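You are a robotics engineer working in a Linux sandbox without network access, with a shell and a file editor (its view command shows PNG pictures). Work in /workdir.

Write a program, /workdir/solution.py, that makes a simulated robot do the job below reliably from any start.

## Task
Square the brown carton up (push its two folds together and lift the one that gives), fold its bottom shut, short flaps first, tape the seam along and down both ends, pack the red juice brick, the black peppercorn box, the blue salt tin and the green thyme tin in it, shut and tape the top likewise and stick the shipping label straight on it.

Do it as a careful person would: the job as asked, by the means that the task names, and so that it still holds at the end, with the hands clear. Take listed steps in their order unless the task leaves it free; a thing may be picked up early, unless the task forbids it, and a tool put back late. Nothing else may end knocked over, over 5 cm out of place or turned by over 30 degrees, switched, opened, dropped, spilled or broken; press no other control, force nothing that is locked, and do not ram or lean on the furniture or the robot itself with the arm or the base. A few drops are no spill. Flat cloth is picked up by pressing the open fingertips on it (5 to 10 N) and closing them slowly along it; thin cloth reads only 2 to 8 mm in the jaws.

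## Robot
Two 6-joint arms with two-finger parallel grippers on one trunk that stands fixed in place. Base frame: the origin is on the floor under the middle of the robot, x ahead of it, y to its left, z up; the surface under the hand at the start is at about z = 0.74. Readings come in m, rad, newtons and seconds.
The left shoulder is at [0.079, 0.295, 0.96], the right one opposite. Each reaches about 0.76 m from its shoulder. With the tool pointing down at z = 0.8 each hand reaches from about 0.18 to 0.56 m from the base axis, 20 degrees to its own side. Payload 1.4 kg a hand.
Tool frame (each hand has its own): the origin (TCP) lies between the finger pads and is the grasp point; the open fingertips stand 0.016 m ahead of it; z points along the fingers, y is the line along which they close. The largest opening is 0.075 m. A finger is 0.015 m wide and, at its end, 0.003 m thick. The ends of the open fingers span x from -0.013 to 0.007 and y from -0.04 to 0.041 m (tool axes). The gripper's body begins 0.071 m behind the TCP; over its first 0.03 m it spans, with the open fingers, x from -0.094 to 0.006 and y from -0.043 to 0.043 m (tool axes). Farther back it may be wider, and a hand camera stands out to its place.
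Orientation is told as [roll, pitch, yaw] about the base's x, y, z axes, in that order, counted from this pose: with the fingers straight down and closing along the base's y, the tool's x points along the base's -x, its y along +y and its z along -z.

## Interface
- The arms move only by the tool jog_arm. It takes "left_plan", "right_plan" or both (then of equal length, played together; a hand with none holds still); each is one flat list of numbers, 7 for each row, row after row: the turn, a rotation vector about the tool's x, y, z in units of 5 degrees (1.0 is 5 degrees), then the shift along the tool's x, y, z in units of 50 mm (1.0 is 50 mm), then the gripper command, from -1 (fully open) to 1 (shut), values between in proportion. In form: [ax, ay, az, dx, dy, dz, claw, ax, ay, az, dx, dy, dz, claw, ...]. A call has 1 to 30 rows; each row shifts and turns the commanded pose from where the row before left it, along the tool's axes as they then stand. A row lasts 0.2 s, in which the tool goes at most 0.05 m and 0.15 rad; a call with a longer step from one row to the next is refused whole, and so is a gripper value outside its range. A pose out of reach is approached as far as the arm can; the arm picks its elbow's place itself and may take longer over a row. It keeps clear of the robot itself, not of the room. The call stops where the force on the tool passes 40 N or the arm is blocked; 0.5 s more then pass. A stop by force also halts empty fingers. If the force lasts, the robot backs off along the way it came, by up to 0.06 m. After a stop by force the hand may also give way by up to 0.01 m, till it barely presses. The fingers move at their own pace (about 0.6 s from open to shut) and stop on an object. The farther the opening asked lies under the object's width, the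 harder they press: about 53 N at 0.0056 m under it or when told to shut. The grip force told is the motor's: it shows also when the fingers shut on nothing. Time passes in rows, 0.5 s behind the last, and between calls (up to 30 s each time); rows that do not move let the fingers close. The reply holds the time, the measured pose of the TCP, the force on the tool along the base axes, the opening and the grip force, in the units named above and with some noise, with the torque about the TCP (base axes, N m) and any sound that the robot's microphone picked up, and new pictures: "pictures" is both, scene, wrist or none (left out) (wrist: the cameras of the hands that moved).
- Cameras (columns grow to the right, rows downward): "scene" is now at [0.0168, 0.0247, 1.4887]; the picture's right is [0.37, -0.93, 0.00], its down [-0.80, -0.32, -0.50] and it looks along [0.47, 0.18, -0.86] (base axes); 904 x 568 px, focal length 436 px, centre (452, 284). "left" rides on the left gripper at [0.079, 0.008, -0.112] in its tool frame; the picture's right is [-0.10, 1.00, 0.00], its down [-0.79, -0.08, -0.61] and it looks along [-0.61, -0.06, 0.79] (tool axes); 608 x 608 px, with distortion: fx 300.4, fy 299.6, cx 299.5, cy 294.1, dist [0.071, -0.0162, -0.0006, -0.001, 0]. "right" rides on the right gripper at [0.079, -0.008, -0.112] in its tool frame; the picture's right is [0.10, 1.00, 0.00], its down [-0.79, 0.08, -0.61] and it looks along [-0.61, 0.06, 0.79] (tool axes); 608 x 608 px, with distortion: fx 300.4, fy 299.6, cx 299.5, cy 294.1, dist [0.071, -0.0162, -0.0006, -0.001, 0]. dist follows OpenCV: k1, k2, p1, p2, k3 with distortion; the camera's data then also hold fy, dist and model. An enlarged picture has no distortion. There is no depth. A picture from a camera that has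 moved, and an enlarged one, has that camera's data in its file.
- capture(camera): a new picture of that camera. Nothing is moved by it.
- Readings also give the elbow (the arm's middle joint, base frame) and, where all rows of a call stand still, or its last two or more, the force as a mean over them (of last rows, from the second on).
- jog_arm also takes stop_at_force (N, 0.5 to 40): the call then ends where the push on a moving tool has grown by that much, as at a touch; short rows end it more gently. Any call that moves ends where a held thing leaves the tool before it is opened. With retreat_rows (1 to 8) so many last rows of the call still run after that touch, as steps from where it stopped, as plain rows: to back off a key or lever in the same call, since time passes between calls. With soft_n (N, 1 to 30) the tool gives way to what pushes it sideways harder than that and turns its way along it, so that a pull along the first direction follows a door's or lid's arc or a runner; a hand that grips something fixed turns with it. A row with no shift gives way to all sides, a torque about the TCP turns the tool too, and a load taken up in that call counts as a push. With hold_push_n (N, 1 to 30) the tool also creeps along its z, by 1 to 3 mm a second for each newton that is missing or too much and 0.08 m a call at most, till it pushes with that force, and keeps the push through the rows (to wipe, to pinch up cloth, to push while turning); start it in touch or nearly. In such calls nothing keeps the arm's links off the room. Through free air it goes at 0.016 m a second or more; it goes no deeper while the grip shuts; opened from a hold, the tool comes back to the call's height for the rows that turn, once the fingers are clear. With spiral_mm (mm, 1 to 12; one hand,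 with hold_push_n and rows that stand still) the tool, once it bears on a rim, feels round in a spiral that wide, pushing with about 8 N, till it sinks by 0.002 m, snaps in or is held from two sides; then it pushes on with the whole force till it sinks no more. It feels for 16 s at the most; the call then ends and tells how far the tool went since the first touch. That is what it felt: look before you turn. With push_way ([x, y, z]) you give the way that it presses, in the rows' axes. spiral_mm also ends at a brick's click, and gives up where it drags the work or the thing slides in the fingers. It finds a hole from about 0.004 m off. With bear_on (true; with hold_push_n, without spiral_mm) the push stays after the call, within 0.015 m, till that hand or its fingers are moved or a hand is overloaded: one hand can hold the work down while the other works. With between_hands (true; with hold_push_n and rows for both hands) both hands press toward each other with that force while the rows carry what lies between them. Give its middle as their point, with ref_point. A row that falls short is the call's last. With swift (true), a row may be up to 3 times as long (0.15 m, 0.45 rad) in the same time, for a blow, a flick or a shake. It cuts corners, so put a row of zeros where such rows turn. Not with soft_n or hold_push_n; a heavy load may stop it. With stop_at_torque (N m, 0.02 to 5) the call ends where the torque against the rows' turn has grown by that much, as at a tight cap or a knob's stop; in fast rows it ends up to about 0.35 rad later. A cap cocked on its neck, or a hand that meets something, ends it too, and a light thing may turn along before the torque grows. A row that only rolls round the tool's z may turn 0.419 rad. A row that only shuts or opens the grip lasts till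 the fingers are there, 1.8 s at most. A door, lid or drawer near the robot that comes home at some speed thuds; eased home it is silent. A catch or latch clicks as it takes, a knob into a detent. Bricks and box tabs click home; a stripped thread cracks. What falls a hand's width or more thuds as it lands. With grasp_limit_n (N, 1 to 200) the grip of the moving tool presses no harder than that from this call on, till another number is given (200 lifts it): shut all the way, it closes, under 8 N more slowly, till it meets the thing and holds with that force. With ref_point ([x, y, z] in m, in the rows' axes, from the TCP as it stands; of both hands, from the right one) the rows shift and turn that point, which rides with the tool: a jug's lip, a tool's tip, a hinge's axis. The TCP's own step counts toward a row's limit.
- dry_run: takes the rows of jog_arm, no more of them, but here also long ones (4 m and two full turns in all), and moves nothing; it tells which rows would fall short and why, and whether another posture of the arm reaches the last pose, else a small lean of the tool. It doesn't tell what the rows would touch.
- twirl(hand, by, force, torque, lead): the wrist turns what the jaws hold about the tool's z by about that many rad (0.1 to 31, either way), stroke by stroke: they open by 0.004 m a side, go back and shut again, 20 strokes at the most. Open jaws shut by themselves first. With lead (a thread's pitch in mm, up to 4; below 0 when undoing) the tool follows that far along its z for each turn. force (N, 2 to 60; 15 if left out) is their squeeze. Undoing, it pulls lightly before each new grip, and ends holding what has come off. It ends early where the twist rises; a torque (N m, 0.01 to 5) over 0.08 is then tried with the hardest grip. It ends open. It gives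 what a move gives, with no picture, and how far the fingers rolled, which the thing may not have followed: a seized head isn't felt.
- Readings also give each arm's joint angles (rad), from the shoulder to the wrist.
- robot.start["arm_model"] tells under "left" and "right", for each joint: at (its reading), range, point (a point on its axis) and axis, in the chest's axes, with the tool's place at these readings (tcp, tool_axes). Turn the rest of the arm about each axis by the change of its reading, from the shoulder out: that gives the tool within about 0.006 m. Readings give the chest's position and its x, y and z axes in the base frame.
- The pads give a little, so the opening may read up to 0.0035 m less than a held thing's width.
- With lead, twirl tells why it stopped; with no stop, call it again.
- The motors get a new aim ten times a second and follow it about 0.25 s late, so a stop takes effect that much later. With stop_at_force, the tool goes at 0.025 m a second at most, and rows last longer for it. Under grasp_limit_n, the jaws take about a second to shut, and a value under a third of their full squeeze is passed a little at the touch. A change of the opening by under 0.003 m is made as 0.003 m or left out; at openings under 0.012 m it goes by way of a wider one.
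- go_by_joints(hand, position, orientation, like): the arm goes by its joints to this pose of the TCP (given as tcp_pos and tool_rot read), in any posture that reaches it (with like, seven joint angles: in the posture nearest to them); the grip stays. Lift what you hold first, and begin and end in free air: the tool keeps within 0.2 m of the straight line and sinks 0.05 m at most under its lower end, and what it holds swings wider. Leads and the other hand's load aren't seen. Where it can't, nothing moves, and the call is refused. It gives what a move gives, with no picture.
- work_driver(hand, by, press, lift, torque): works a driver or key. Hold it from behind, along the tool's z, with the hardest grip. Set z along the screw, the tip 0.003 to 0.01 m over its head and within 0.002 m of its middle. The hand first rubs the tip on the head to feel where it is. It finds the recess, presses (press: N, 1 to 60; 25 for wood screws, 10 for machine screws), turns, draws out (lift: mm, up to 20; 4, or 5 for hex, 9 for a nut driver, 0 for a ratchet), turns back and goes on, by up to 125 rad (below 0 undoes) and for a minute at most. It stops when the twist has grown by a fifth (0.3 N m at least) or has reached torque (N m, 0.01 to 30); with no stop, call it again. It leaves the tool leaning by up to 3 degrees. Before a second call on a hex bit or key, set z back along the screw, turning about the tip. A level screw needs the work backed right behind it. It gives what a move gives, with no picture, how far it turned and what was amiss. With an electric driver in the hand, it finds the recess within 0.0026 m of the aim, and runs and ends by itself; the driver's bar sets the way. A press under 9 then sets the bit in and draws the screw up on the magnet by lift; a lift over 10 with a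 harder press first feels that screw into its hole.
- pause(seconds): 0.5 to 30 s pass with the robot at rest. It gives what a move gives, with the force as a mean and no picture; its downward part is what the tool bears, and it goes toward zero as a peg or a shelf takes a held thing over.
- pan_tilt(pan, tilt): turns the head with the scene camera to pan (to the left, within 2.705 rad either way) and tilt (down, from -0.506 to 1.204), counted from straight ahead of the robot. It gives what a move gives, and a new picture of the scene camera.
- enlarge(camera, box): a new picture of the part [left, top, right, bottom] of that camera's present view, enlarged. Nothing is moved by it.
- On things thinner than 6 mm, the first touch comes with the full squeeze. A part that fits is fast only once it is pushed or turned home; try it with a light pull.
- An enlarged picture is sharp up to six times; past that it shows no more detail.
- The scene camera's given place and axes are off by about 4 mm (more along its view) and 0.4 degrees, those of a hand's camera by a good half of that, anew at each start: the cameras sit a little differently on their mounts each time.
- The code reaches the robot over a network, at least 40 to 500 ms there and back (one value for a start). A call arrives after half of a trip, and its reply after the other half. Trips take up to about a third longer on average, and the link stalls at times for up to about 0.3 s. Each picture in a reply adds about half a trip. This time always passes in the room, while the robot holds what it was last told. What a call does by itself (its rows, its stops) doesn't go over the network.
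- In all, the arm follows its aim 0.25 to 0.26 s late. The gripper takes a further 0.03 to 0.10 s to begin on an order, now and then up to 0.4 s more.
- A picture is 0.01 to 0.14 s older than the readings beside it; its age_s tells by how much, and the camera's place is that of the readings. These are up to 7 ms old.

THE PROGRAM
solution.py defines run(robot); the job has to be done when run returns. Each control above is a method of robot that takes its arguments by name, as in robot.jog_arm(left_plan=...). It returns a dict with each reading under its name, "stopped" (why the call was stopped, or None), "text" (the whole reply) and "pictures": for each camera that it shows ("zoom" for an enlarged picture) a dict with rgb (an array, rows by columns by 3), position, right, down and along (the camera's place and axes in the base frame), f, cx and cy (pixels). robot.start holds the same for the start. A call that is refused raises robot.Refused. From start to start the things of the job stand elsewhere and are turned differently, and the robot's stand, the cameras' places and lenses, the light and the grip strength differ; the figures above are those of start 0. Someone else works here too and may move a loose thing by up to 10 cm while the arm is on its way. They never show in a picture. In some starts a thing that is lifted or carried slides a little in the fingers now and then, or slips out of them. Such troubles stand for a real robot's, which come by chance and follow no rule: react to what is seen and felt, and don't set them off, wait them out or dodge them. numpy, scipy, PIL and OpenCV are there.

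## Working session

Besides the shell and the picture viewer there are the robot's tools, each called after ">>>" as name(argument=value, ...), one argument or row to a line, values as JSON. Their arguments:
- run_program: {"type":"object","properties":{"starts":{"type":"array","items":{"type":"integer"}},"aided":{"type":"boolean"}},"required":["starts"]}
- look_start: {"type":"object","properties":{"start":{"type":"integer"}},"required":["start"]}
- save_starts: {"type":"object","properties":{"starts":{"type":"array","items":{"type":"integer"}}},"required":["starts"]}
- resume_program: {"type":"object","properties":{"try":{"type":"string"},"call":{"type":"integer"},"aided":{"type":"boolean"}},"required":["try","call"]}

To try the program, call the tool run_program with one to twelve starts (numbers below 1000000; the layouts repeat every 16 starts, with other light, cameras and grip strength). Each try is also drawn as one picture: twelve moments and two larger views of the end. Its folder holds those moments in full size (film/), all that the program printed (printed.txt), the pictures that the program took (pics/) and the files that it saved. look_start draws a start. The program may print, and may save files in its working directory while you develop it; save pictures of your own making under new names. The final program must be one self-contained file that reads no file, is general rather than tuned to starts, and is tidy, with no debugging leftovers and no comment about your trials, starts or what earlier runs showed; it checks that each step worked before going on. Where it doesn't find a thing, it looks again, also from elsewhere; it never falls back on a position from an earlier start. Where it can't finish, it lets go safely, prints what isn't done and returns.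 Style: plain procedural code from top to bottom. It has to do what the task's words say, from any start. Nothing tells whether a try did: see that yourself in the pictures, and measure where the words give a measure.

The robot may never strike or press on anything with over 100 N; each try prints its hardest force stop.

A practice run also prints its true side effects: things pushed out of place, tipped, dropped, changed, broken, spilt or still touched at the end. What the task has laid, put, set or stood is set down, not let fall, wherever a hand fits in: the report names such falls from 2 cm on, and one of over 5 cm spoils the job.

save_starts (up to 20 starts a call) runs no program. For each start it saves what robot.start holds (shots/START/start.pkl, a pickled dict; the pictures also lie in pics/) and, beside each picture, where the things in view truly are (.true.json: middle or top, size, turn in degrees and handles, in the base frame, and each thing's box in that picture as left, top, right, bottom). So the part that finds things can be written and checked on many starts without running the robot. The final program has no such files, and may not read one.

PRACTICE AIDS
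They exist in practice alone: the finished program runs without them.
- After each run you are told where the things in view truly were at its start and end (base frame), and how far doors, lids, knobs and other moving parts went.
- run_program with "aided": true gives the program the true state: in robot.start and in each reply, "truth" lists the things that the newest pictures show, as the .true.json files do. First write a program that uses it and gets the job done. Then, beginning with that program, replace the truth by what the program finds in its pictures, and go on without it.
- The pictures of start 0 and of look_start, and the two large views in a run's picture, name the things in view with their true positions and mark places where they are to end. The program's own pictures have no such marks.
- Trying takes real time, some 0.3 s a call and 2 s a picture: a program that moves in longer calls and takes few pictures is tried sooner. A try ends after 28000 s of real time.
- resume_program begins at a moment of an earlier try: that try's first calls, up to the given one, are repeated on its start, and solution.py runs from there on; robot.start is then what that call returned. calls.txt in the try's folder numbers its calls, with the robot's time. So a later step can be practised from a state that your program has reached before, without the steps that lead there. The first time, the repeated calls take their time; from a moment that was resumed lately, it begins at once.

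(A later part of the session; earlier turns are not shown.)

```bash
cd /workdir && cat lib2.py
```

```text
import numpy as np, cv2, itertools, pickle, re
from scipy.spatial.transform import Rotation
np.set_printoptions(suppress=True, precision=4, linewidth=200)
HANDS = ('left', 'right')
OTHER = {'left': 'right', 'right': 'left'}
TABLE = 0.74
D = np.pi / 180
S = {}
class Failed(Exception): pass
def V(*a): return np.array(a, float)
X, Y, Z = np.eye(3)
DOWN = np.diag([-1., 1., -1.])
def norm(v): return np.linalg.norm(v, axis=-1)
def unit(v): return np.asarray(v, float) / norm(v)[..., None]
def expm(w): return cv2.Rodrigues(np.asarray(w, float))[0]
def logm(R): return Rotation.from_matrix(R).as_rotvec()
def rx(a): return expm(X * a)
def ry(a): return expm(Y * a)
def rz(a): return expm(Z * a)
def wrap(a): return (a + np.pi) % (2 * np.pi) - np.pi
def heading(v): return np.arctan2(v[1], v[0])
def level(a): return V(np.cos(a), np.sin(a), 0)
def axes(z, x):
    z = unit(z); x = unit(np.asarray(x, float) - np.dot(x, z) * z)
    return np.column_stack([x, np.cross(z, x), z])
def frame(R, p):
    T = np.eye(4); T[:3, :3] = R; T[:3, 3] = p
    return T
def inv(T): return frame(T[:3, :3].T, -T[:3, :3].T @ T[:3, 3])
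def at(T, *p): return np.asarray(p[0] if len(p) == 1 else p, float) @ T[:3, :3].T + T[:3, 3]
def shifted(T, d): return frame(T[:3, :3], T[:3, 3] + d)
def between(a, b, t): return frame(a[:3, :3] @ expm(logm(a[:3, :3].T @ b[:3, :3]) * t), a[:3, 3] + (b[:3, 3] - a[:3, 3]) * t)
# ---- the arms; a pose is the frame of the fingertips
BASE = {'left': V(0.06, 0.3, 0.96), 'right': V(0.06, -0.3, 0.96)}
UPPER, FORE, FORE_BEND, LINK = 0.264, np.hypot(0.245, 0.06), np.arctan2(0.06, 0.245), 0.074
TCP = V(0, 0, -0.016)
WRIST = V(-0.044, 0, -0.1823)
LOW = V(-2.58, -1.535, 0.035, -1.535, -1.535, -2.059)
HIGH = V(2.58, 2.059, 3.054, 1.535, 1.535, 2.059)
STIFF = V(80, 80, 80, 10, 10, 10)
SAG = 0.12
S['fix'] = {h: np.zeros(24) for h in HANDS}
def dot(a, b): return np.sum(a * b, -1)
def ideal_joints(hand, T):
    T = np.asarray(T); x, z = T[..., :3, 0], T[..., :3, 2]
    w = T[..., :3, 3] + T[..., :3, :3] @ WRIST - BASE[hand]
    turn = np.arctan2(w[..., 1], w[..., 0])
    out = np.stack([np.cos(turn), np.sin(turn), 0 * turn], -1)
    swing = np.arcsin(np.clip(dot(z, np.cross(Z, out)), -1, 1))
    dip = np.arctan2(-z[..., 2], dot(z, out))
    r, h = dot(w, out) - 0.02 - LINK * np.cos(dip), w[..., 2] + LINK * np.sin(dip)
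    d = np.hypot(r, h)
    bend = np.arccos(np.clip((d * d - UPPER ** 2 - FORE ** 2) / (2 * UPPER * FORE), -1, 1))
    shoulder = np.arctan2(r, h) - np.arctan2(FORE * np.sin(bend), UPPER + FORE * np.cos(bend))
    x0 = -np.sin(dip)[..., None] * out - np.cos(dip)[..., None] * Z
    q = np.stack([turn, shoulder, bend + FORE_BEND, wrap(dip + np.pi / 2 - shoulder - bend - FORE_BEND), swing, np.arctan2(dot(np.cross(x0, x), z), dot(x0, x))], -1)
    return q, d
def ideal_links(hand, q):
    q = np.asarray(q, float)[..., None]; c, s = np.cos, np.sin
    out = c(q[..., 0, :]) * X + s(q[..., 0, :]) * Y
    lean = lambda a: s(a) * out + c(a) * Z
    a = q[..., 1, :] + q[..., 2, :]; b = a + q[..., 3, :]
    shoulder = BASE[hand] + 0.02 * out
    elbow = shoulder + UPPER * lean(q[..., 1, :])
    f = elbow + FORE * lean(a - FORE_BEND); w = f + LINK * lean(b)
    z = lean(b) * c(q[..., 4, :]) + np.cross(Z, out) * s(q[..., 4, :]); x0 = lean(b + np.pi / 2)
    x = x0 * c(q[..., 5, :]) + np.cross(z, x0) * s(q[..., 5, :])
    T = np.zeros(q.shape[:-2] + (4, 4)); T[..., 3, 3] = 1
    T[..., :3, :3] = np.stack([x, np.cross(z, x), z], -1); T[..., :3, 3] = w - T[..., :3, :3] @ WRIST
    balls = [shoulder + (elbow - shoulder) * t for t in (0.5, 0.75, 1)] + [f - t * lean(a) for t in (0.22, 0.16, 0.11, 0.055, 0)] + [w - 0.062 * x0, (w + f) / 2 - 0.03 * x0]
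    return T, np.stack(balls, -2)
ARM_RADII = V(0.04, 0.04, 0.048, 0.048, 0.042, 0.038, 0.036, 0.04, 0.042, 0.03)
def nudge(x): return frame(expm(x[:3]), x[3:])
def slack(q, fix):
    """How far the joints truly stand from their readings: a fixed part and the sag under the arm's weight."""
    a = q[..., 1] + q[..., 2]; b = a + q[..., 3]
    wrist = 1.1 * np.sin(b); elbow = wrist + 4.4 * np.sin(a - FORE_BEND)
    load = np.stack([0 * a, elbow + 7.8 * np.sin(q[..., 1]), elbow, wrist, 0.43 * np.cos(b) * np.sin(q[..., 4]), 0 * a], -1)
    return fix[:6] + (SAG + fix[6:12]) * load / STIFF
def seat(hand, fix): return shifted(nudge(fix[12:18]), BASE[hand] - expm(fix[12:15]) @ BASE[hand])
def links(hand, q, fix=None):
    """True poses for joint readings, and the middles of the balls that cover the arm."""
    fix = S['fix'][hand] if fix is None else fix; q = np.asarray(q, float)
    T, arm = ideal_links(hand, q + slack(q, fix)); B = seat(hand, fix)
    return B @ T, at(B, arm)
def fk(hand, q): return links(hand, q)[0]
def ik(hand, T):
    """Joint readings for true poses, and how far (rad) they keep from the arm's limits."""
    q, d = ideal_joints(hand, inv(seat(hand, S['fix'][hand])) @ np.asarray(T)); q = q - slack(q - slack(q, S['fix'][hand]), S['fix'][hand])
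    return q, np.minimum(np.minimum(q - LOW, HIGH - q).min(-1), (UPPER + FORE - d) * 10)
FINGER = np.array([(0.002, 0.001, -0.003, 0.003), (-0.008, 0.001, -0.003, 0.003), (0.001, 0.002, -0.016, 0.004), (-0.014, 0.002, -0.016, 0.004), (0, 0.003, -0.031, 0.005), (-0.022, 0.003, -0.031, 0.005),
                   (-0.002, 0.007, -0.051, 0.008), (-0.02, 0.007, -0.051, 0.008), (-0.038, 0.007, -0.051, 0.008), (-0.006, 0.014, -0.076, 0.014), (-0.04, 0.014, -0.076, 0.014), (-0.078, 0.012, -0.079, 0.013)])
PALM = np.array([(-0.044, 0, -0.182, 0.033), (-0.044, 0, -0.146, 0.031), (0.085, 0, -0.138, 0.025), (0.055, 0, -0.143, 0.013), (0.033, 0, -0.145, 0.012), (0.01, 0, -0.147, 0.012)]
                + [(x, y, -0.103, 0.017) for x in (-0.078, -0.044, -0.01) for y in (-0.028, 0, 0.028)])
def hand_balls(width, held=None):
    one = FINGER + V(0, width / 2, 0, 0)
    return np.vstack([np.stack([one, one * V(1, -1, 1, 1)], 1).reshape(-1, 4), PALM] + ([] if held is None else [held]))
def balls(hand, q, width=None):
    T, arm = links(hand, q)
    b = hand_balls(S['width'][hand] if width is None else width, S['held'][hand])
    return np.concatenate([b[:, :3] @ np.swapaxes(T[..., :3, :3], -1, -2) + T[..., None, :3, 3], arm], -2), np.r_[b[:, 3], ARM_RADII]
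def box(T, *size): return T, V(*size) / 2
def box_gap(b, P):
    d = np.abs((P - b[0][..., None, :3, 3]) @ b[0][..., :3, :3]) - b[1]
    return norm(np.maximum(d, 0)) + np.minimum(d.max(-1), 0)
def gap(hand, q, width=None, touch=(), skip=(), tips=16, other=None, carton=None):
    """The least room (m) round the arm. The fingertips may touch the things in touch; those in skip don't count."""
    P, r = balls(hand, q, width); least = np.full(P.shape[:-2], 1.0)
    for name, boxes in {**S['things'], **({'carton': carton} if carton else {})}.items():
        if name in skip: continue
        k = tips if name in touch else 0
        for b in boxes: least = np.minimum(least, (box_gap(b, P[..., k:, :]) - r[k:]).min(-1))
    if 'arm' not in skip:
        O, o = balls(OTHER[hand], np.reshape([joints(OTHER[hand]), S['aim'][OTHER[hand]]] if other is None else other, (-1, 6))); O, o = O.reshape(-1, 3), np.tile(o, len(O))
        d2 = dot(P, P)[..., None] + dot(O, O) - 2 * P @ O.T
        least = np.minimum(least, (np.sqrt(np.maximum(d2, 0)) - r[:, None] - o).min((-1, -2)) - 0.005)
    n = len(r) - len(ARM_RADII)
    own = norm(P[..., :n, None, :] - np.concatenate([P[..., n:n + 3, :], np.broadcast_to(BASE[hand], P[..., :1, :].shape)], -2)[..., None, :, :]) - r[:n, None] - 0.05
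    return np.minimum(least, own.min((-1, -2)))
def jacobian(hand, q, point=V(0, 0, 0)):
    T = fk(hand, q + 1e-4 * np.vstack([np.zeros(6), np.eye(6)]))
    p = T[:, :3, 3] + T[:, :3, :3] @ point
    return np.hstack([p[1:] - p[0], logm(T[1:, :3, :3] @ T[0, :3, :3].T)]).T / 1e-4
def give(hand, q, force, point=V(0, 0, 0)):
    """How far the soft joints yield while the hand pushes with this force."""
    return jacobian(hand, q, point)[:3].T @ force / STIFF
def felt(hand, point=V(0, 0, 0)):
    q = joints(hand)
    return np.linalg.lstsq(jacobian(hand, q, point)[:3].T / STIFF[:, None], S['aim'][hand] - q, rcond=None)[0]
# ---- calls
LOG = []
def P(*a):
    if not LOG: LOG.append(open('log.txt', 'w'))
    print(*a, file=LOG[0], flush=True)
def reading(hand):
    r = S['last']; R = Rotation.from_euler('xyz', r[hand + '_tool_rot']).as_matrix() @ DOWN
    return frame(R, r[hand + '_tcp_pos'] - R @ TCP)
def pose(hand): return fk(hand, joints(hand))
def tip(hand): return pose(hand)[:3, 3]
def joints(hand): return ideal_joints(hand, reading(hand))[0]
def opening(hand): return S['last'][hand + '_opening']
def begin(robot):
    S.update(robot=robot, last=robot.start, n=0, adrift=set(), held={h: None for h in HANDS}, rng=np.random.default_rng(0))
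    S['aim'] = {h: joints(h) for h in HANDS}
    S['width'] = {h: min(opening(h), 0.075) for h in HANDS}
    S['things'] = {'table': [box(frame(np.eye(3), (0.5, 0, TABLE - 0.1)), 3, 3, 0.2)], 'plate': [box(frame(np.eye(3), (0, 0, 0.87)), 0.314, 0.82, 0.05)],
                   'mast': [box(frame(np.eye(3), (-0.04, 0, 1.25)), 0.08, 0.08, 0.7)]}
def call(name, **kw):
    r = getattr(S['robot'], name)(**kw); S['n'] += 1
    if 'left_tcp_pos' in r: S['last'] = r
    truth()
    return r
def play(ways, speed=0.24, widths=None, rest=0, **kw):
    """Send the arms' aims through lists of joint angles of equal length."""
    S['width'].update(widths or {})
    ways = {h: np.vstack([S['aim'][h], np.clip(w, LOW + V(0, 0, 0.4, 0, 0, 0) + 0.02, HIGH - 0.02)]) for h, w in ways.items()}
    n = len(next(iter(ways.values()))); fine = np.linspace(0, n - 1, 8 * n - 7)
    along = lambda w, t: np.stack([np.interp(t, np.arange(n), c) for c in w.T], -1)
    cost = np.full(len(fine) - 1, 1e-6)
    for h, w in ways.items():
        Q = along(w, fine); T = fk(h, Q)
        turn = norm(logm(np.swapaxes(T[:-1, :3, :3], 1, 2) @ T[1:, :3, :3]))
        cost = np.max([cost, norm(np.diff(T[:, :3, 3] + T[:, :3, :3] @ TCP, axis=0)) / 0.2 / speed, turn / min(0.14, speed * 1.2), np.abs(np.diff(Q, axis=0)).max(1) / 0.2], 0)
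    total = np.r_[0, np.cumsum(cost)]
    times = np.r_[np.interp(np.linspace(0, total[-1], int(np.ceil(total[-1] * 1.03)) + 1), total, fine), [n - 1] * rest]
    ways = {h: along(w, times) for h, w in ways.items()}
    for i in range(0, len(times) - 1, 30):
        plans = {}
        for h, w in ways.items():
            T = ideal_links(h, w[i:i + 31])[0] @ frame(np.eye(3), TCP); step = np.linalg.inv(T[:-1]) @ T[1:]
            claw = np.full(len(step), np.clip(1 - S['width'][h] / 0.0375, -1, 1))
            plans[h + '_plan'] = np.column_stack([logm(step[:, :3, :3]) / (5 * D), step[:, :3, 3] / 0.05, claw]).ravel().tolist()
        r = call('jog_arm', **plans, **kw)
        for h, w in ways.items(): S['aim'][h] = w[i:i + 31][-1]
        extra = [l for l in r['text'].split('\n') if not l.startswith(('t:', 'left_', 'right_', 'chest', 'head', 'stops so far', 'left joints', 'right joints'))]
        P('#%d t=%.1f' % (S['n'], r['t']), ' | '.join('%s p=%s F=%s o=%.4f' % (h[0], tip(h), np.round(felt(h), 1), opening(h)) for h in ways), *extra)
        if r['stopped'] or 'out of reach' in r['text']:
            P('!!', r['stopped'])
            bearing = {h: [S['aim'][h]] for h in HANDS if h not in ways and norm(felt(h)) > 3}
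            for h in HANDS if r['stopped'] else ways: S['aim'][h] = joints(h); S['adrift'].add(h)
            P('   ft', *[S['last'][h + '_ft_force'] for h in HANDS])  # dev
            if 'left the tool' in r['text'] and all(S['held'][h] is None for h in ways):
                row = min(i + int(re.search(r'row (\d+)', r['stopped'])[1]), len(times) - 1)
                if bearing: play(bearing)
                return play({h: w[row:] for h, w in ways.items()}, speed, **kw)
            raise Failed(r['stopped'] or 'out of reach')
    return r
def line(hand, poses, start=None, step=0.012):
    """Joint angles along straight lines through the poses."""
    way, a = [], fk(hand, S['aim'][hand]) if start is None else start
    for b in poses:
        n = int(max(norm(b[:3, 3] - a[:3, 3]) / step, norm(logm(a[:3, :3].T @ b[:3, :3])) / 0.08)) + 1
        way += [between(a, b, (k + 1) / n) for k in range(n)]; a = b
    q, m = ik(hand, way)
    if m.min() < 0: P('UNREACHABLE', hand, q[m.argmin()], m.min())
    return q
def go(hand, *poses, speed=0.1, width=None, **kw):
    return play({hand: line(hand, poses)}, speed, None if width is None else {hand: width}, **kw)
def jaws(hand, width, **kw): return play({hand: [S['aim'][hand]]}, widths={hand: width}, **kw)
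def bear(hand, T, force=0 * Z, point=0 * Z):
    """The aims with which the hand stands at these poses while it pushes with these forces."""
    q = ik(hand, np.reshape(T, (-1, 4, 4)))[0]
    return [a + give(hand, a, f, point) for a, f in zip(q, np.broadcast_to(force, (len(q), 3)))]
def push(hand, T, force, speed=0.06, point=0 * Z, **kw): return play({hand: bear(hand, T, force, point)}, speed, **kw)
def servo(hand, T, times=2, speed=0.06, limit=15):
    """Go to a pose, making up for what the joints lag, with no more than this force."""
    goal = ik(hand, T)[0]; off = S['aim'][hand] - joints(hand)
    for i in range(times):
        if i: off = S['aim'][hand] - goal + 0.9 * (goal - joints(hand))
        force = norm(np.linalg.lstsq(jacobian(hand, goal)[:3].T / STIFF[:, None], off, rcond=None)[0])
        play({hand: [goal + off * min(1, limit / (force + 1e-9))]}, speed)
def route(hand, a, b, room=0.025, **kw):
    """A free way through joint space from a to b; near its ends it may be as tight as they are."""
    ends = gap(hand, np.array([a, b]), **kw); rng = S['rng']
    def free(u, v):
        Q = np.linspace(u, v, int(np.abs(u - v).max() / 0.04) + 2)
        need = np.minimum(room, np.minimum(ends[0] - 0.002 + 0.05 * norm(Q - a), ends[1] - 0.002 + 0.05 * norm(Q - b)))
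        return (gap(hand, Q, **kw) >= need).all()
    if free(a, b): return [b]
    trees = [[(a, None)], [(b, None)]]
    def trace(node): return [] if node is None else trace(node[1]) + [node[0]]
    for k in range(3000):
        one, two = trees[k % 2], trees[1 - k % 2]
        goal = np.clip(a + (b - a) * rng.random() + rng.normal(size=6) * rng.choice([0.2, 0.5, 1.0]) + V(0, -0.2, 0, 0, 0, 0), LOW + V(0.1, 0.8, 0.7, 0.1, 0.3, 0.1), HIGH - V(0.1, 0.1, 0.3, 0.1, 0.3, 0.1))
        near = min(one, key=lambda n: norm(n[0] - goal)); q = near[0] + (goal - near[0]) * min(1, 0.5 / norm(goal - near[0]))
        if not free(near[0], q): continue
        one.append((q, near)); meet = min(two, key=lambda n: norm(n[0] - q))
        if free(q, meet[0]):
            way = trace(one[-1]) + trace(meet)[::-1]; way = way[::-1] if k % 2 else way
            for _ in range(30):
                way = [p for u, v in zip(way, way[1:]) for p in ([u, (u + v) / 2] if len(way) < 6 else [u])] + [b]
                i, j = sorted(rng.choice(len(way), 2, replace=False))
                if j > i + 1 and free(way[i], way[j]): way = way[:i + 1] + way[j:]
            return way[1:]
    raise Failed('no free way for the %s hand' % hand)
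def travel(hand, goal, width=None, speed=0.24, **kw):
    q = ik(hand, goal)[0] if np.ndim(goal) == 2 else goal
    wide = max(S['width'][hand], width or 0) if width is None or norm(q - S['aim'][hand]) < 0.8 else width
    play({hand: route(hand, S['aim'][hand], q, width=wide, **kw)}, speed, None if width is None else {hand: width})
    if hand in S['adrift']:
        T = ideal_links(hand, S['aim'][hand])[0]; S['adrift'].remove(hand)
        r = call('go_by_joints', hand=hand, position=at(T, TCP).tolist(), orientation=Rotation.from_matrix(T[:3, :3] @ DOWN).as_euler('xyz').tolist())
        P('sync', hand, np.round(felt(hand), 1), r['t'], r['text'][:150])  # dev
def ways(make, *ranges):
    """The lists of poses that make gives for all settings, and a small price for those that come later in their ranges."""
    index = list(itertools.product(*[range(len(r)) for r in ranges]))
    WHICH.append([[r[i] for r, i in zip(ranges, k)] for k in index])  # dev
    return np.array([make(*[r[i] for r, i in zip(ranges, k)]) for k in index]), np.sum(index, 1) * 3e-4, WHICH[-1]
def pick(hand, T, options, enough=0.02, **kw):
    """The best of these ways, laid into the frame T, and its room and reach as a share of enough."""
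    poses = T @ options[0]; q, m = ik(hand, poses)
    score = np.minimum(m.min(1) * 0.1, (1.5 - np.abs(np.diff(q, axis=1)).max((1, 2), initial=0)) * 0.1); ok = score > 0
    if ok.any(): score[ok] = np.minimum(score[ok], gap(hand, q[ok], **kw).min(1))
    score = np.minimum(score, enough) - ~ok; k = (score - options[1]).argmax()
    if not S.get('quiet'): P('  chose', hand, options[2][k], round(score[k], 4), why(hand, poses[k], enough, **kw))  # dev
    return poses[k], score[k] / enough
def tool(lean, toward, camera, *p):
    """A pose with the fingers tilted from straight down toward a heading, and the camera so far round from that heading, in degrees."""
    return frame(aim_axes(lean * D, toward * D, (toward + camera) * D), p[0] if len(p) == 1 else p)
def place(x, y, turn): return frame(rz(turn), V(x, y, TABLE))
GRID = np.array(list(itertools.product(np.linspace(-1, 1, 7), np.linspace(-1, 1, 5), [0])))
def clearance(boxes, skip=()):
    """The least room between these boards and the other things."""
    P = np.vstack([at(T, GRID * half) for T, half in boxes])
    return min(box_gap(b, P).min() for name, others in S['things'].items() if name not in ('table', 'carton', *skip) for b in others)
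def inside(P):
    """How far these points keep from the table's edges."""
    return (S['top'][1][:2] - np.abs(at(inv(S['top'][0]), P)[..., :2])).min()
def search(rate, choices, prices):
    """The choice with the best rating less its price; a rating is 1 at most."""
    best = -np.inf, None; S['quiet'] = True
    for k in np.argsort(prices):
        if 1 - prices[k] <= best[0]: break
        worst = 1
        for r in rate(choices[k]):
            worst = min(worst, r)
            if worst - prices[k] <= best[0]: break
        else: best = worst - prices[k], choices[k], worst
    S['quiet'] = False; P('  search', np.round(best[2], 2), 'price %.2f' % (best[2] - best[0]))
    return best[1:]
def aim_axes(lean, toward, camera):
    """Fingers tilted by lean from straight down toward a heading, with the camera on the side of another heading."""
    return expm(level(toward - np.pi / 2) * lean) @ rz(camera + np.pi) @ DOWN
PARK = V(0, -0.35, 1.5, 1.25, 0, 0)
def project(pic, Pt):
    Pt = np.asarray(Pt, float) - pic['position']
    z = Pt @ pic['along']; x = Pt @ pic['right'] / z; y = Pt @ pic['down'] / z
    if 'dist' in pic:
        k1, k2, p1, p2, k3 = pic['dist']; r2 = x * x + y * y; g = 1 + k1 * r2 + k2 * r2 * r2
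        x, y = x * g + 2 * p1 * x * y + p2 * (r2 + 2 * x * x), y * g + p1 * (r2 + 2 * y * y) + 2 * p2 * x * y
    return np.stack([pic['cx'] + pic['f'] * x, pic['cy'] + pic.get('fy', pic['f']) * y], -1)
# ---- practice only
WHICH = []
def why(hand, poses, enough, skip=(), force=None, **kw):
    q, m = ik(hand, np.array(poses)); names = list(S['things']) + ['arm']; out = {'reach': (round(m.min(), 2), int(m.argmin()), np.round(q[m.argmin()], 1).tolist())} if m.min() < enough * 10 else {}
    for n in names + ['self']:
        g = gap(hand, q, skip=[k for k in names if k != n or k in skip], **kw)
        if g.min() < enough: out[n] = (round(g.min(), 3), int(g.argmin()))
    return str(out).replace('np.float64', '')
TR = {}
def truth():
    T = {t['name'].replace('brown carton ', ''): t for t in S['last'].get('truth', [])}; TR.update(T)
    return T
def show(tag=''):
    T = truth(); c = T.get('brown carton')
    P('   T', tag, (c['centre'], c['yaw'], c['tilt']) if c else None, ' '.join('%s:%.0f' % (''.join(w[0] for w in n.split()), t['now']) for n, t in sorted(T.items()) if abs(t.get('now', 0)) > 2 and n not in ('back wall',)))
def snap(tag=''):
    r = call('capture', camera='scene'); show(tag); return r
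def zoom(camera, point, half=100):
    r = call('capture', camera=camera); u = project(r['pictures'][camera], point); h, w = r['pictures'][camera]['rgb'].shape[:2]
    u = np.clip(u, half, (w - half, h - half))
    return call('enlarge', camera=camera, box=[int(u[0] - half), int(u[1] - half), int(u[0] + half), int(u[1] + half)])
def true_frame(name): return frame(rz(TR[name]['yaw'] * D), TR[name]['centre'])
def true_things():
    truth()
    for n, t in TR.items():
        if 'size' in t and 'centre' in t and n not in ('brown carton', 'shipping label'): S['things'][n] = [box(true_frame(n), *t['size'])]
    if 'red tape gun' in TR:
        G = true_frame('red tape gun')
        S['things']['red tape gun'] = [box(G @ frame(np.eye(3), c), *s) for c, s in (((0.0345, 0.0075, 0), (0.11, 0.11, 0.058)), ((0.12, -0.03, 0), (0.07, 0.065, 0.058)), ((-0.09, -0.017, 0), (0.13, 0.024, 0.034)))]
MARKS = {}
def mark(name):
    MARKS[name] = pickle.dumps(({k: v for k, v in S.items() if k not in ('robot', 'last')}, TR)); P('MARK', name, S['n'])
    pickle.dump(MARKS, open('marks.pkl', 'wb'))
def restore():
    import base64, zlib
    if 'STATE' not in globals(): return None
    s, t = pickle.loads(zlib.decompress(base64.b64decode(STATE[1]))); S.update(s); TR.update(t)
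    return STATE[0]
```

```bash
cd /workdir && cat see1.py
```

```text
# ---- seeing
LENGTH, WIDTH, HEIGHT, FLAP, BOARD = 0.21, 0.15, 0.106, 0.0755, 0.0035
CORNERS = np.array(list(itertools.product((-1, 1), repeat=3)), float)
def panels(K, skew=np.pi / 2, flaps=np.zeros((2, 4))):
    """The carton's boards as boxes: 4 walls (front, left, back, right), their bottom flaps, their top flaps."""
    d = V(-np.cos(skew), np.sin(skew), 0) * WIDTH / 2
    ring = [-X * LENGTH / 2 - d, X * LENGTH / 2 - d, X * LENGTH / 2 + d, -X * LENGTH / 2 + d]
    walls, lids = [], [[], []]
    for i in range(4):
        p, q = ring[i], ring[(i + 1) % 4]; u = unit(q - p); out = np.cross(u, Z); mid = (p + q + out * BOARD) / 2; h = HEIGHT / 2 - 0.004 * (i % 2)
        walls.append(box(K @ frame(axes(out, u), mid), norm(q - p), 2 * h, BOARD))
        for end, up in enumerate((-Z, Z)):
            v = np.cos(flaps[end][i]) * up - np.sin(flaps[end][i]) * out
            lids[end].append(box(K @ frame(axes(np.cross(u, v), u), mid + up * h + v * FLAP / 2), norm(q - p) - 0.006, FLAP, BOARD))
    return walls + lids[0] + lids[1]
def picture(p):
    """A picture freed of distortion, with its camera's frame and matrix."""
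    M = np.array([[p['f'], 0, p['cx']], [0, p.get('fy', p['f']), p['cy']], [0, 0, 1]]); rgb = np.asarray(p['rgb'], np.uint8)
    if 'dist' in p: rgb = cv2.undistort(rgb, M, np.array(p['dist'], float))
    R = Rotation.from_matrix(np.column_stack([p['right'], p['down'], p['along']])).as_matrix()
    return {'rgb': rgb.astype(np.float32), 'T': frame(R, p['position']), 'M': M, 'hidden': np.zeros(rgb.shape[:2], np.uint8)}
def pixel(pic, P, T=None):
    p = at(inv(pic['T'] if T is None else T), P) @ pic['M'].T
    return p[..., :2] / np.maximum(p[..., 2:], 1e-3)
def sight(pic, uv):
    uv = np.asarray(uv, float)
    return np.concatenate([uv, np.ones(uv.shape[:-1] + (1,))], -1) @ np.linalg.inv(pic['M']).T @ pic['T'][:3, :3].T
def on_level(pic, uv, z):
    d = sight(pic, uv); o = pic['T'][:3, 3]
    return o + d * ((z - o[2]) / d[..., 2])[..., None]
def sample(image, uv, border=0):
    uv = np.asarray(uv, np.float32); flat = uv.reshape(len(uv), -1, 2)
    return cv2.remap(image, flat[..., 0], flat[..., 1], cv2.INTER_LINEAR, borderValue=border).reshape(uv.shape[:-1] + image.shape[2:])
def paint(pic, boxes):
    mask = np.zeros(pic['hidden'].shape, np.uint8)
    for T, half in boxes: cv2.fillConvexPoly(mask, cv2.convexHull(np.clip(pixel(pic, at(T, CORNERS * half)) * 8, -1e5, 1e5).astype(np.int32)), 1, shift=3)
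    return mask
def brown(pic):
    if 'brown' not in pic:
        c = cv2.GaussianBlur(pic['rgb'], (0, 0), 0.8)
        pic['brown'] = (c[..., 0] - c[..., 2]) / (c.sum(-1) + 30)
    return pic['brown']
def outline(pic, boxes, step=5):
    """Points on the boxes' common outline: whose they are, where on it, and the outward direction in the picture."""
    whose, local, normal, uv = [], [], [], []
    for k, (T, half) in enumerate(boxes):
        c = pixel(pic, at(T, CORNERS * half)); ring = cv2.convexHull(c.astype(np.float32), returnPoints=False)[:, 0]
        for i, j in zip(ring, np.roll(ring, -1)):
            n = min(int(norm(c[j] - c[i]) / step), 150)
            if n < 2: continue
            p = (CORNERS[i] + (CORNERS[j] - CORNERS[i]) * ((np.arange(n) + 0.5) / n)[:, None]) * half
            whose += [k] * n; local.append(p); uv.append(pixel(pic, at(T, p))); normal += [unit((c[j] - c[i])[::-1] * (1, -1))] * n
    whose, local, normal, uv = np.array(whose), np.vstack(local), np.array(normal), np.vstack(uv)
    mask = paint(pic, boxes).astype(np.float32)
    free = (sample(mask, uv + 2 * normal) + sample(mask, uv + 6 * normal) < 0.3) & (sample(mask, uv - 4 * normal) > 0.5)
    return whose[free], local[free], normal[free], uv[free]
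def edges(pic, image, uv, normal, reach):
    """Where, along each normal, the image steps down; and whether it does."""
    w = max(2, reach // 4); t = np.arange(-reach - w, reach + w + 1.0)
    lines = uv[:, None] + t[:, None] * normal[:, None]
    run = np.cumsum(sample(image, lines), 1)
    fall = (2 * run[:, w:-w] - run[:, :-2 * w] - run[:, 2 * w:]) / w
    i = (fall * np.exp(-0.3 * (t[w:-w] / reach) ** 2))[:, 1:-1].argmax(1) + 1; k = np.arange(len(uv))
    a, b, c = fall[k, i - 1], fall[k, i], fall[k, i + 1]
    off = t[w + i] + 0.5 + np.clip(0.5 * (a - c) / np.minimum(a - 2 * b + c, -1e-6), -1, 1)
    return off, b, sample(pic['hidden'].astype(np.float32), lines, 1).max(1) < 0.5
def solve(misfit, x, spread, scale, times=4):
    """Robust least squares with a pull toward zero; spread is each unknown's likely size."""
    for _ in range(times):
        r = misfit(x); J = np.column_stack([misfit(x + 1e-3 * s * e) - r for s, e in zip(spread, np.eye(len(x)))]) / 1e-3
        w = 1 / (1 + (r / scale) ** 2) ** 2 / scale ** 2
        H = J.T @ (J * w[:, None]) + np.eye(len(x))
        x = x - spread * np.linalg.solve(H, J.T @ (w * r) + x / spread)
    return x, H
def fit_outline(pics, shape, x, spread, reaches=(24, 12, 6, 4), camera=lambda x, pic: pic['T']):
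    """Fit the unknowns x so that the outline of the boxes shape(x) lies on the edges of the brown in the pictures."""
    for reach in reaches:
        seen, boxes, count = [], shape(x), 0
        for pic in pics:
            view = dict(pic, T=camera(x, pic)); whose, local, normal, uv = outline(view, boxes)
            if not len(uv): continue
            off, fall, clear = edges(view, brown(pic), uv, normal, reach); ok = clear & (fall > 0.035); count += clear.sum()
            seen.append((pic, whose[ok], local[ok], normal[ok], dot(uv[ok], normal[ok]) + off[ok]))
        def misfit(x):
            T = np.array([b[0] for b in shape(x)])
            return np.concatenate([dot(pixel(pic, (T[k, :3, :3] @ p[..., None])[..., 0] + T[k, :3, 3], camera(x, pic)), n) - goal for pic, k, p, n, goal in seen])
        x, H = solve(misfit, x, spread, reach / 2.5)
    return x, (np.abs(misfit(x)) < 1.5).sum() / max(count, 1), H, misfit(x)
def flat_frame(x, y, turn, skew=2 * D):
    """The frame of the carton lying on its front wall, from that wall's middle and the heading of its top."""
    R = np.column_stack([level(turn + np.pi / 2), Z, level(turn)])
    return frame(R, V(x, y, TABLE + BOARD) + R @ V(-np.cos(skew), np.sin(skew), 0) * WIDTH / 2)
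def hide(pic, P, r):
    """Mark what these balls hide."""
    p = at(inv(pic['T']), P); ring = np.stack([np.cos(np.arange(12) * 30 * D), np.sin(np.arange(12) * 30 * D)], -1)
    for c, radius in zip(p, r):
        if c[2] < 0.3 * norm(c) or norm(c) < 1.05 * radius: continue
        rim = (c + ring @ axes(c, Y)[:, :2].T * radius / np.sqrt(1 - radius ** 2 / dot(c, c))) @ pic['M'].T
        if rim[:, 2].min() > 0.002: cv2.fillConvexPoly(pic['hidden'], (rim[:, :2] / rim[:, 2:]).astype(np.int32), 1)
ARM_SPREAD = np.r_[V(1, 1, 1, 2.5, 2.5, 2.5) * D, [0.07] * 6, [0.6 * D] * 3, [0.006] * 3, [0.25 * D] * 3, [0.002] * 3]
def camera_frame(p): return frame(Rotation.from_matrix(np.column_stack([p['right'], p['down'], p['along']])).as_matrix(), p['position'])
def view(camera, p):
    """A picture with its camera's corrected place, and what the robot itself hides in it."""
    pic = picture(p); pic['told'] = pic['T']
    if camera == 'scene': pic['T'] = pic['T'] @ nudge(S['head'])
    else:
        pic['q'], pic['mount'] = joints(camera), inv(reading(camera)) @ pic['T']
        pic['T'] = pose(camera) @ pic['mount'] @ nudge(S['fix'][camera][18:])
        pic['hidden'][max(0, int(p['cy'] + 0.42 * p['f'])):] = 1
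    for hand in HANDS:
        P, r = balls(hand, joints(hand), opening(hand)); n = 24 if hand == camera else None
        hide(pic, P[:n], r[:n] + (0.003 if hand == camera else 0.008))
    for T, half in S['things']['plate']: pic['hidden'] |= paint(pic, [(shifted(T, 0.05 * T[:3, 0] * 2), half * V(0.38, 1, 1))]) if camera == 'scene' else 0
    pic['hidden'][:5] = pic['hidden'][-5:] = pic['hidden'][:, :5] = pic['hidden'][:, -5:] = 1
    return pic
def look(camera): return view(camera, call('capture', camera=camera)['pictures'][camera])
def calibrate(hand, boxes, middle, count=14):
    """Learn where the arm truly stands, from pictures of the flat carton that its camera takes in many postures."""
    mount = S['mount'][hand]
    Q = S['rng'].uniform(LOW + V(0.9, 0.9, 0.6, 0.1, 0.15, 0.1), HIGH - V(0.9, 0.6, 0.3, 0.1, 0.15, 0.1), (200000, 6))
    T = fk(hand, Q) @ mount; v = middle - T[:, :3, 3]; d = norm(v); v = unit(v)
    Q = Q[(d > 0.27) & (d < 0.42) & (dot(v, T[:, :3, 2]) > np.cos(22 * D)) & (v[:, 2] < -0.6) & (dot(v, T[:, :3, 1]) < 0.1)]
    Q = Q[gap(hand, Q) > 0.06]; stops, pics = [Q[0]], []
    while len(stops) < count: stops.append(Q[np.min([norm((Q - q) * V(2, 2, 2, 1, 1, 0.7)) for q in stops], 0).argmax()])
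    while stops:
        travel(hand, stops.pop(np.argmin([norm(q - S['aim'][hand]) for q in stops])), 0.075, room=0.05); pics.append(look(hand))
    camera = lambda x, pic: links(hand, pic['q'], x)[0] @ mount @ nudge(x[18:])
    S['fix'][hand], share = fit_outline(pics, lambda x: boxes, np.zeros(24), ARM_SPREAD, (40, 24, 12, 6, 4), camera)[:2]
    P('calibrated', hand, share, np.round(S['fix'][hand][:6] / D, 1), np.round(S['fix'][hand][12:18], 3))
def park(hand): travel(hand, PARK + V(0.3 if hand == 'left' else -0.3, 0, 0, 0, 0, 0))
GUN_BALLS = np.array([(0.0345 + 0.027 * np.cos(a), 0.0075 + 0.027 * np.sin(a), 0, 0.035) for a in np.arange(6) * 60 * D] + [(0.1415, -0.0505, z, 0.013) for z in (-0.018, 0, 0.018)]
                     + [(0.128, -0.028, z, 0.007) for z in (-0.02, 0, 0.02)] + [(0.1, -0.025, -0.022, 0.012)] + [(x, -0.017, 0, 0.018) for x in (-0.14, -0.11, -0.08, -0.05)])
ROLLER = V(0.1415, -0.0505, 0)
def carry(hand, T, b): S['held'][hand] = None if b is None else np.column_stack([at(T, b[:, :3]), b[:, 3]])
def prepare(robot):
    begin(robot); truth(); st = restore()
    S['top'] = box(place(0.68, 0.06, 0), 0.7, 0.95, 0)
    if st: return st
    S['head'] = np.zeros(6); S['mount'] = {h: inv(reading(h)) @ camera_frame(robot.start['pictures'][h]) for h in HANDS}
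    for h in HANDS: park(h)
    call('pan_tilt', pan=0, tilt=1.0); true_things()
    c = TR['brown carton']; K = flat_frame(*c['centre'][:2], (c['yaw'] + 90) * D); F = true_frame('shipping label'); f = at(F, 0, 0.026, -0.038)
    S['things']['label feeder'] = [box(frame(F[:3, :3], f), 0.12, 0.118, 0.075)]
    S['things']['walls'] = [box(frame(np.eye(3), (0.5, f[1] + 0.235 + 0.15, 1)), 3, 0.3, 2), box(frame(np.eye(3), (f[0] + 0.126 + 0.15, f[1] - 0.3, 0.87)), 0.3, 0.36, 0.28)]
    for h in HANDS: calibrate(h, panels(K, 2 * D), K[:3, 3]); park(h)
    true_things(); mark('calibrated')
    return 'calibrated'
```

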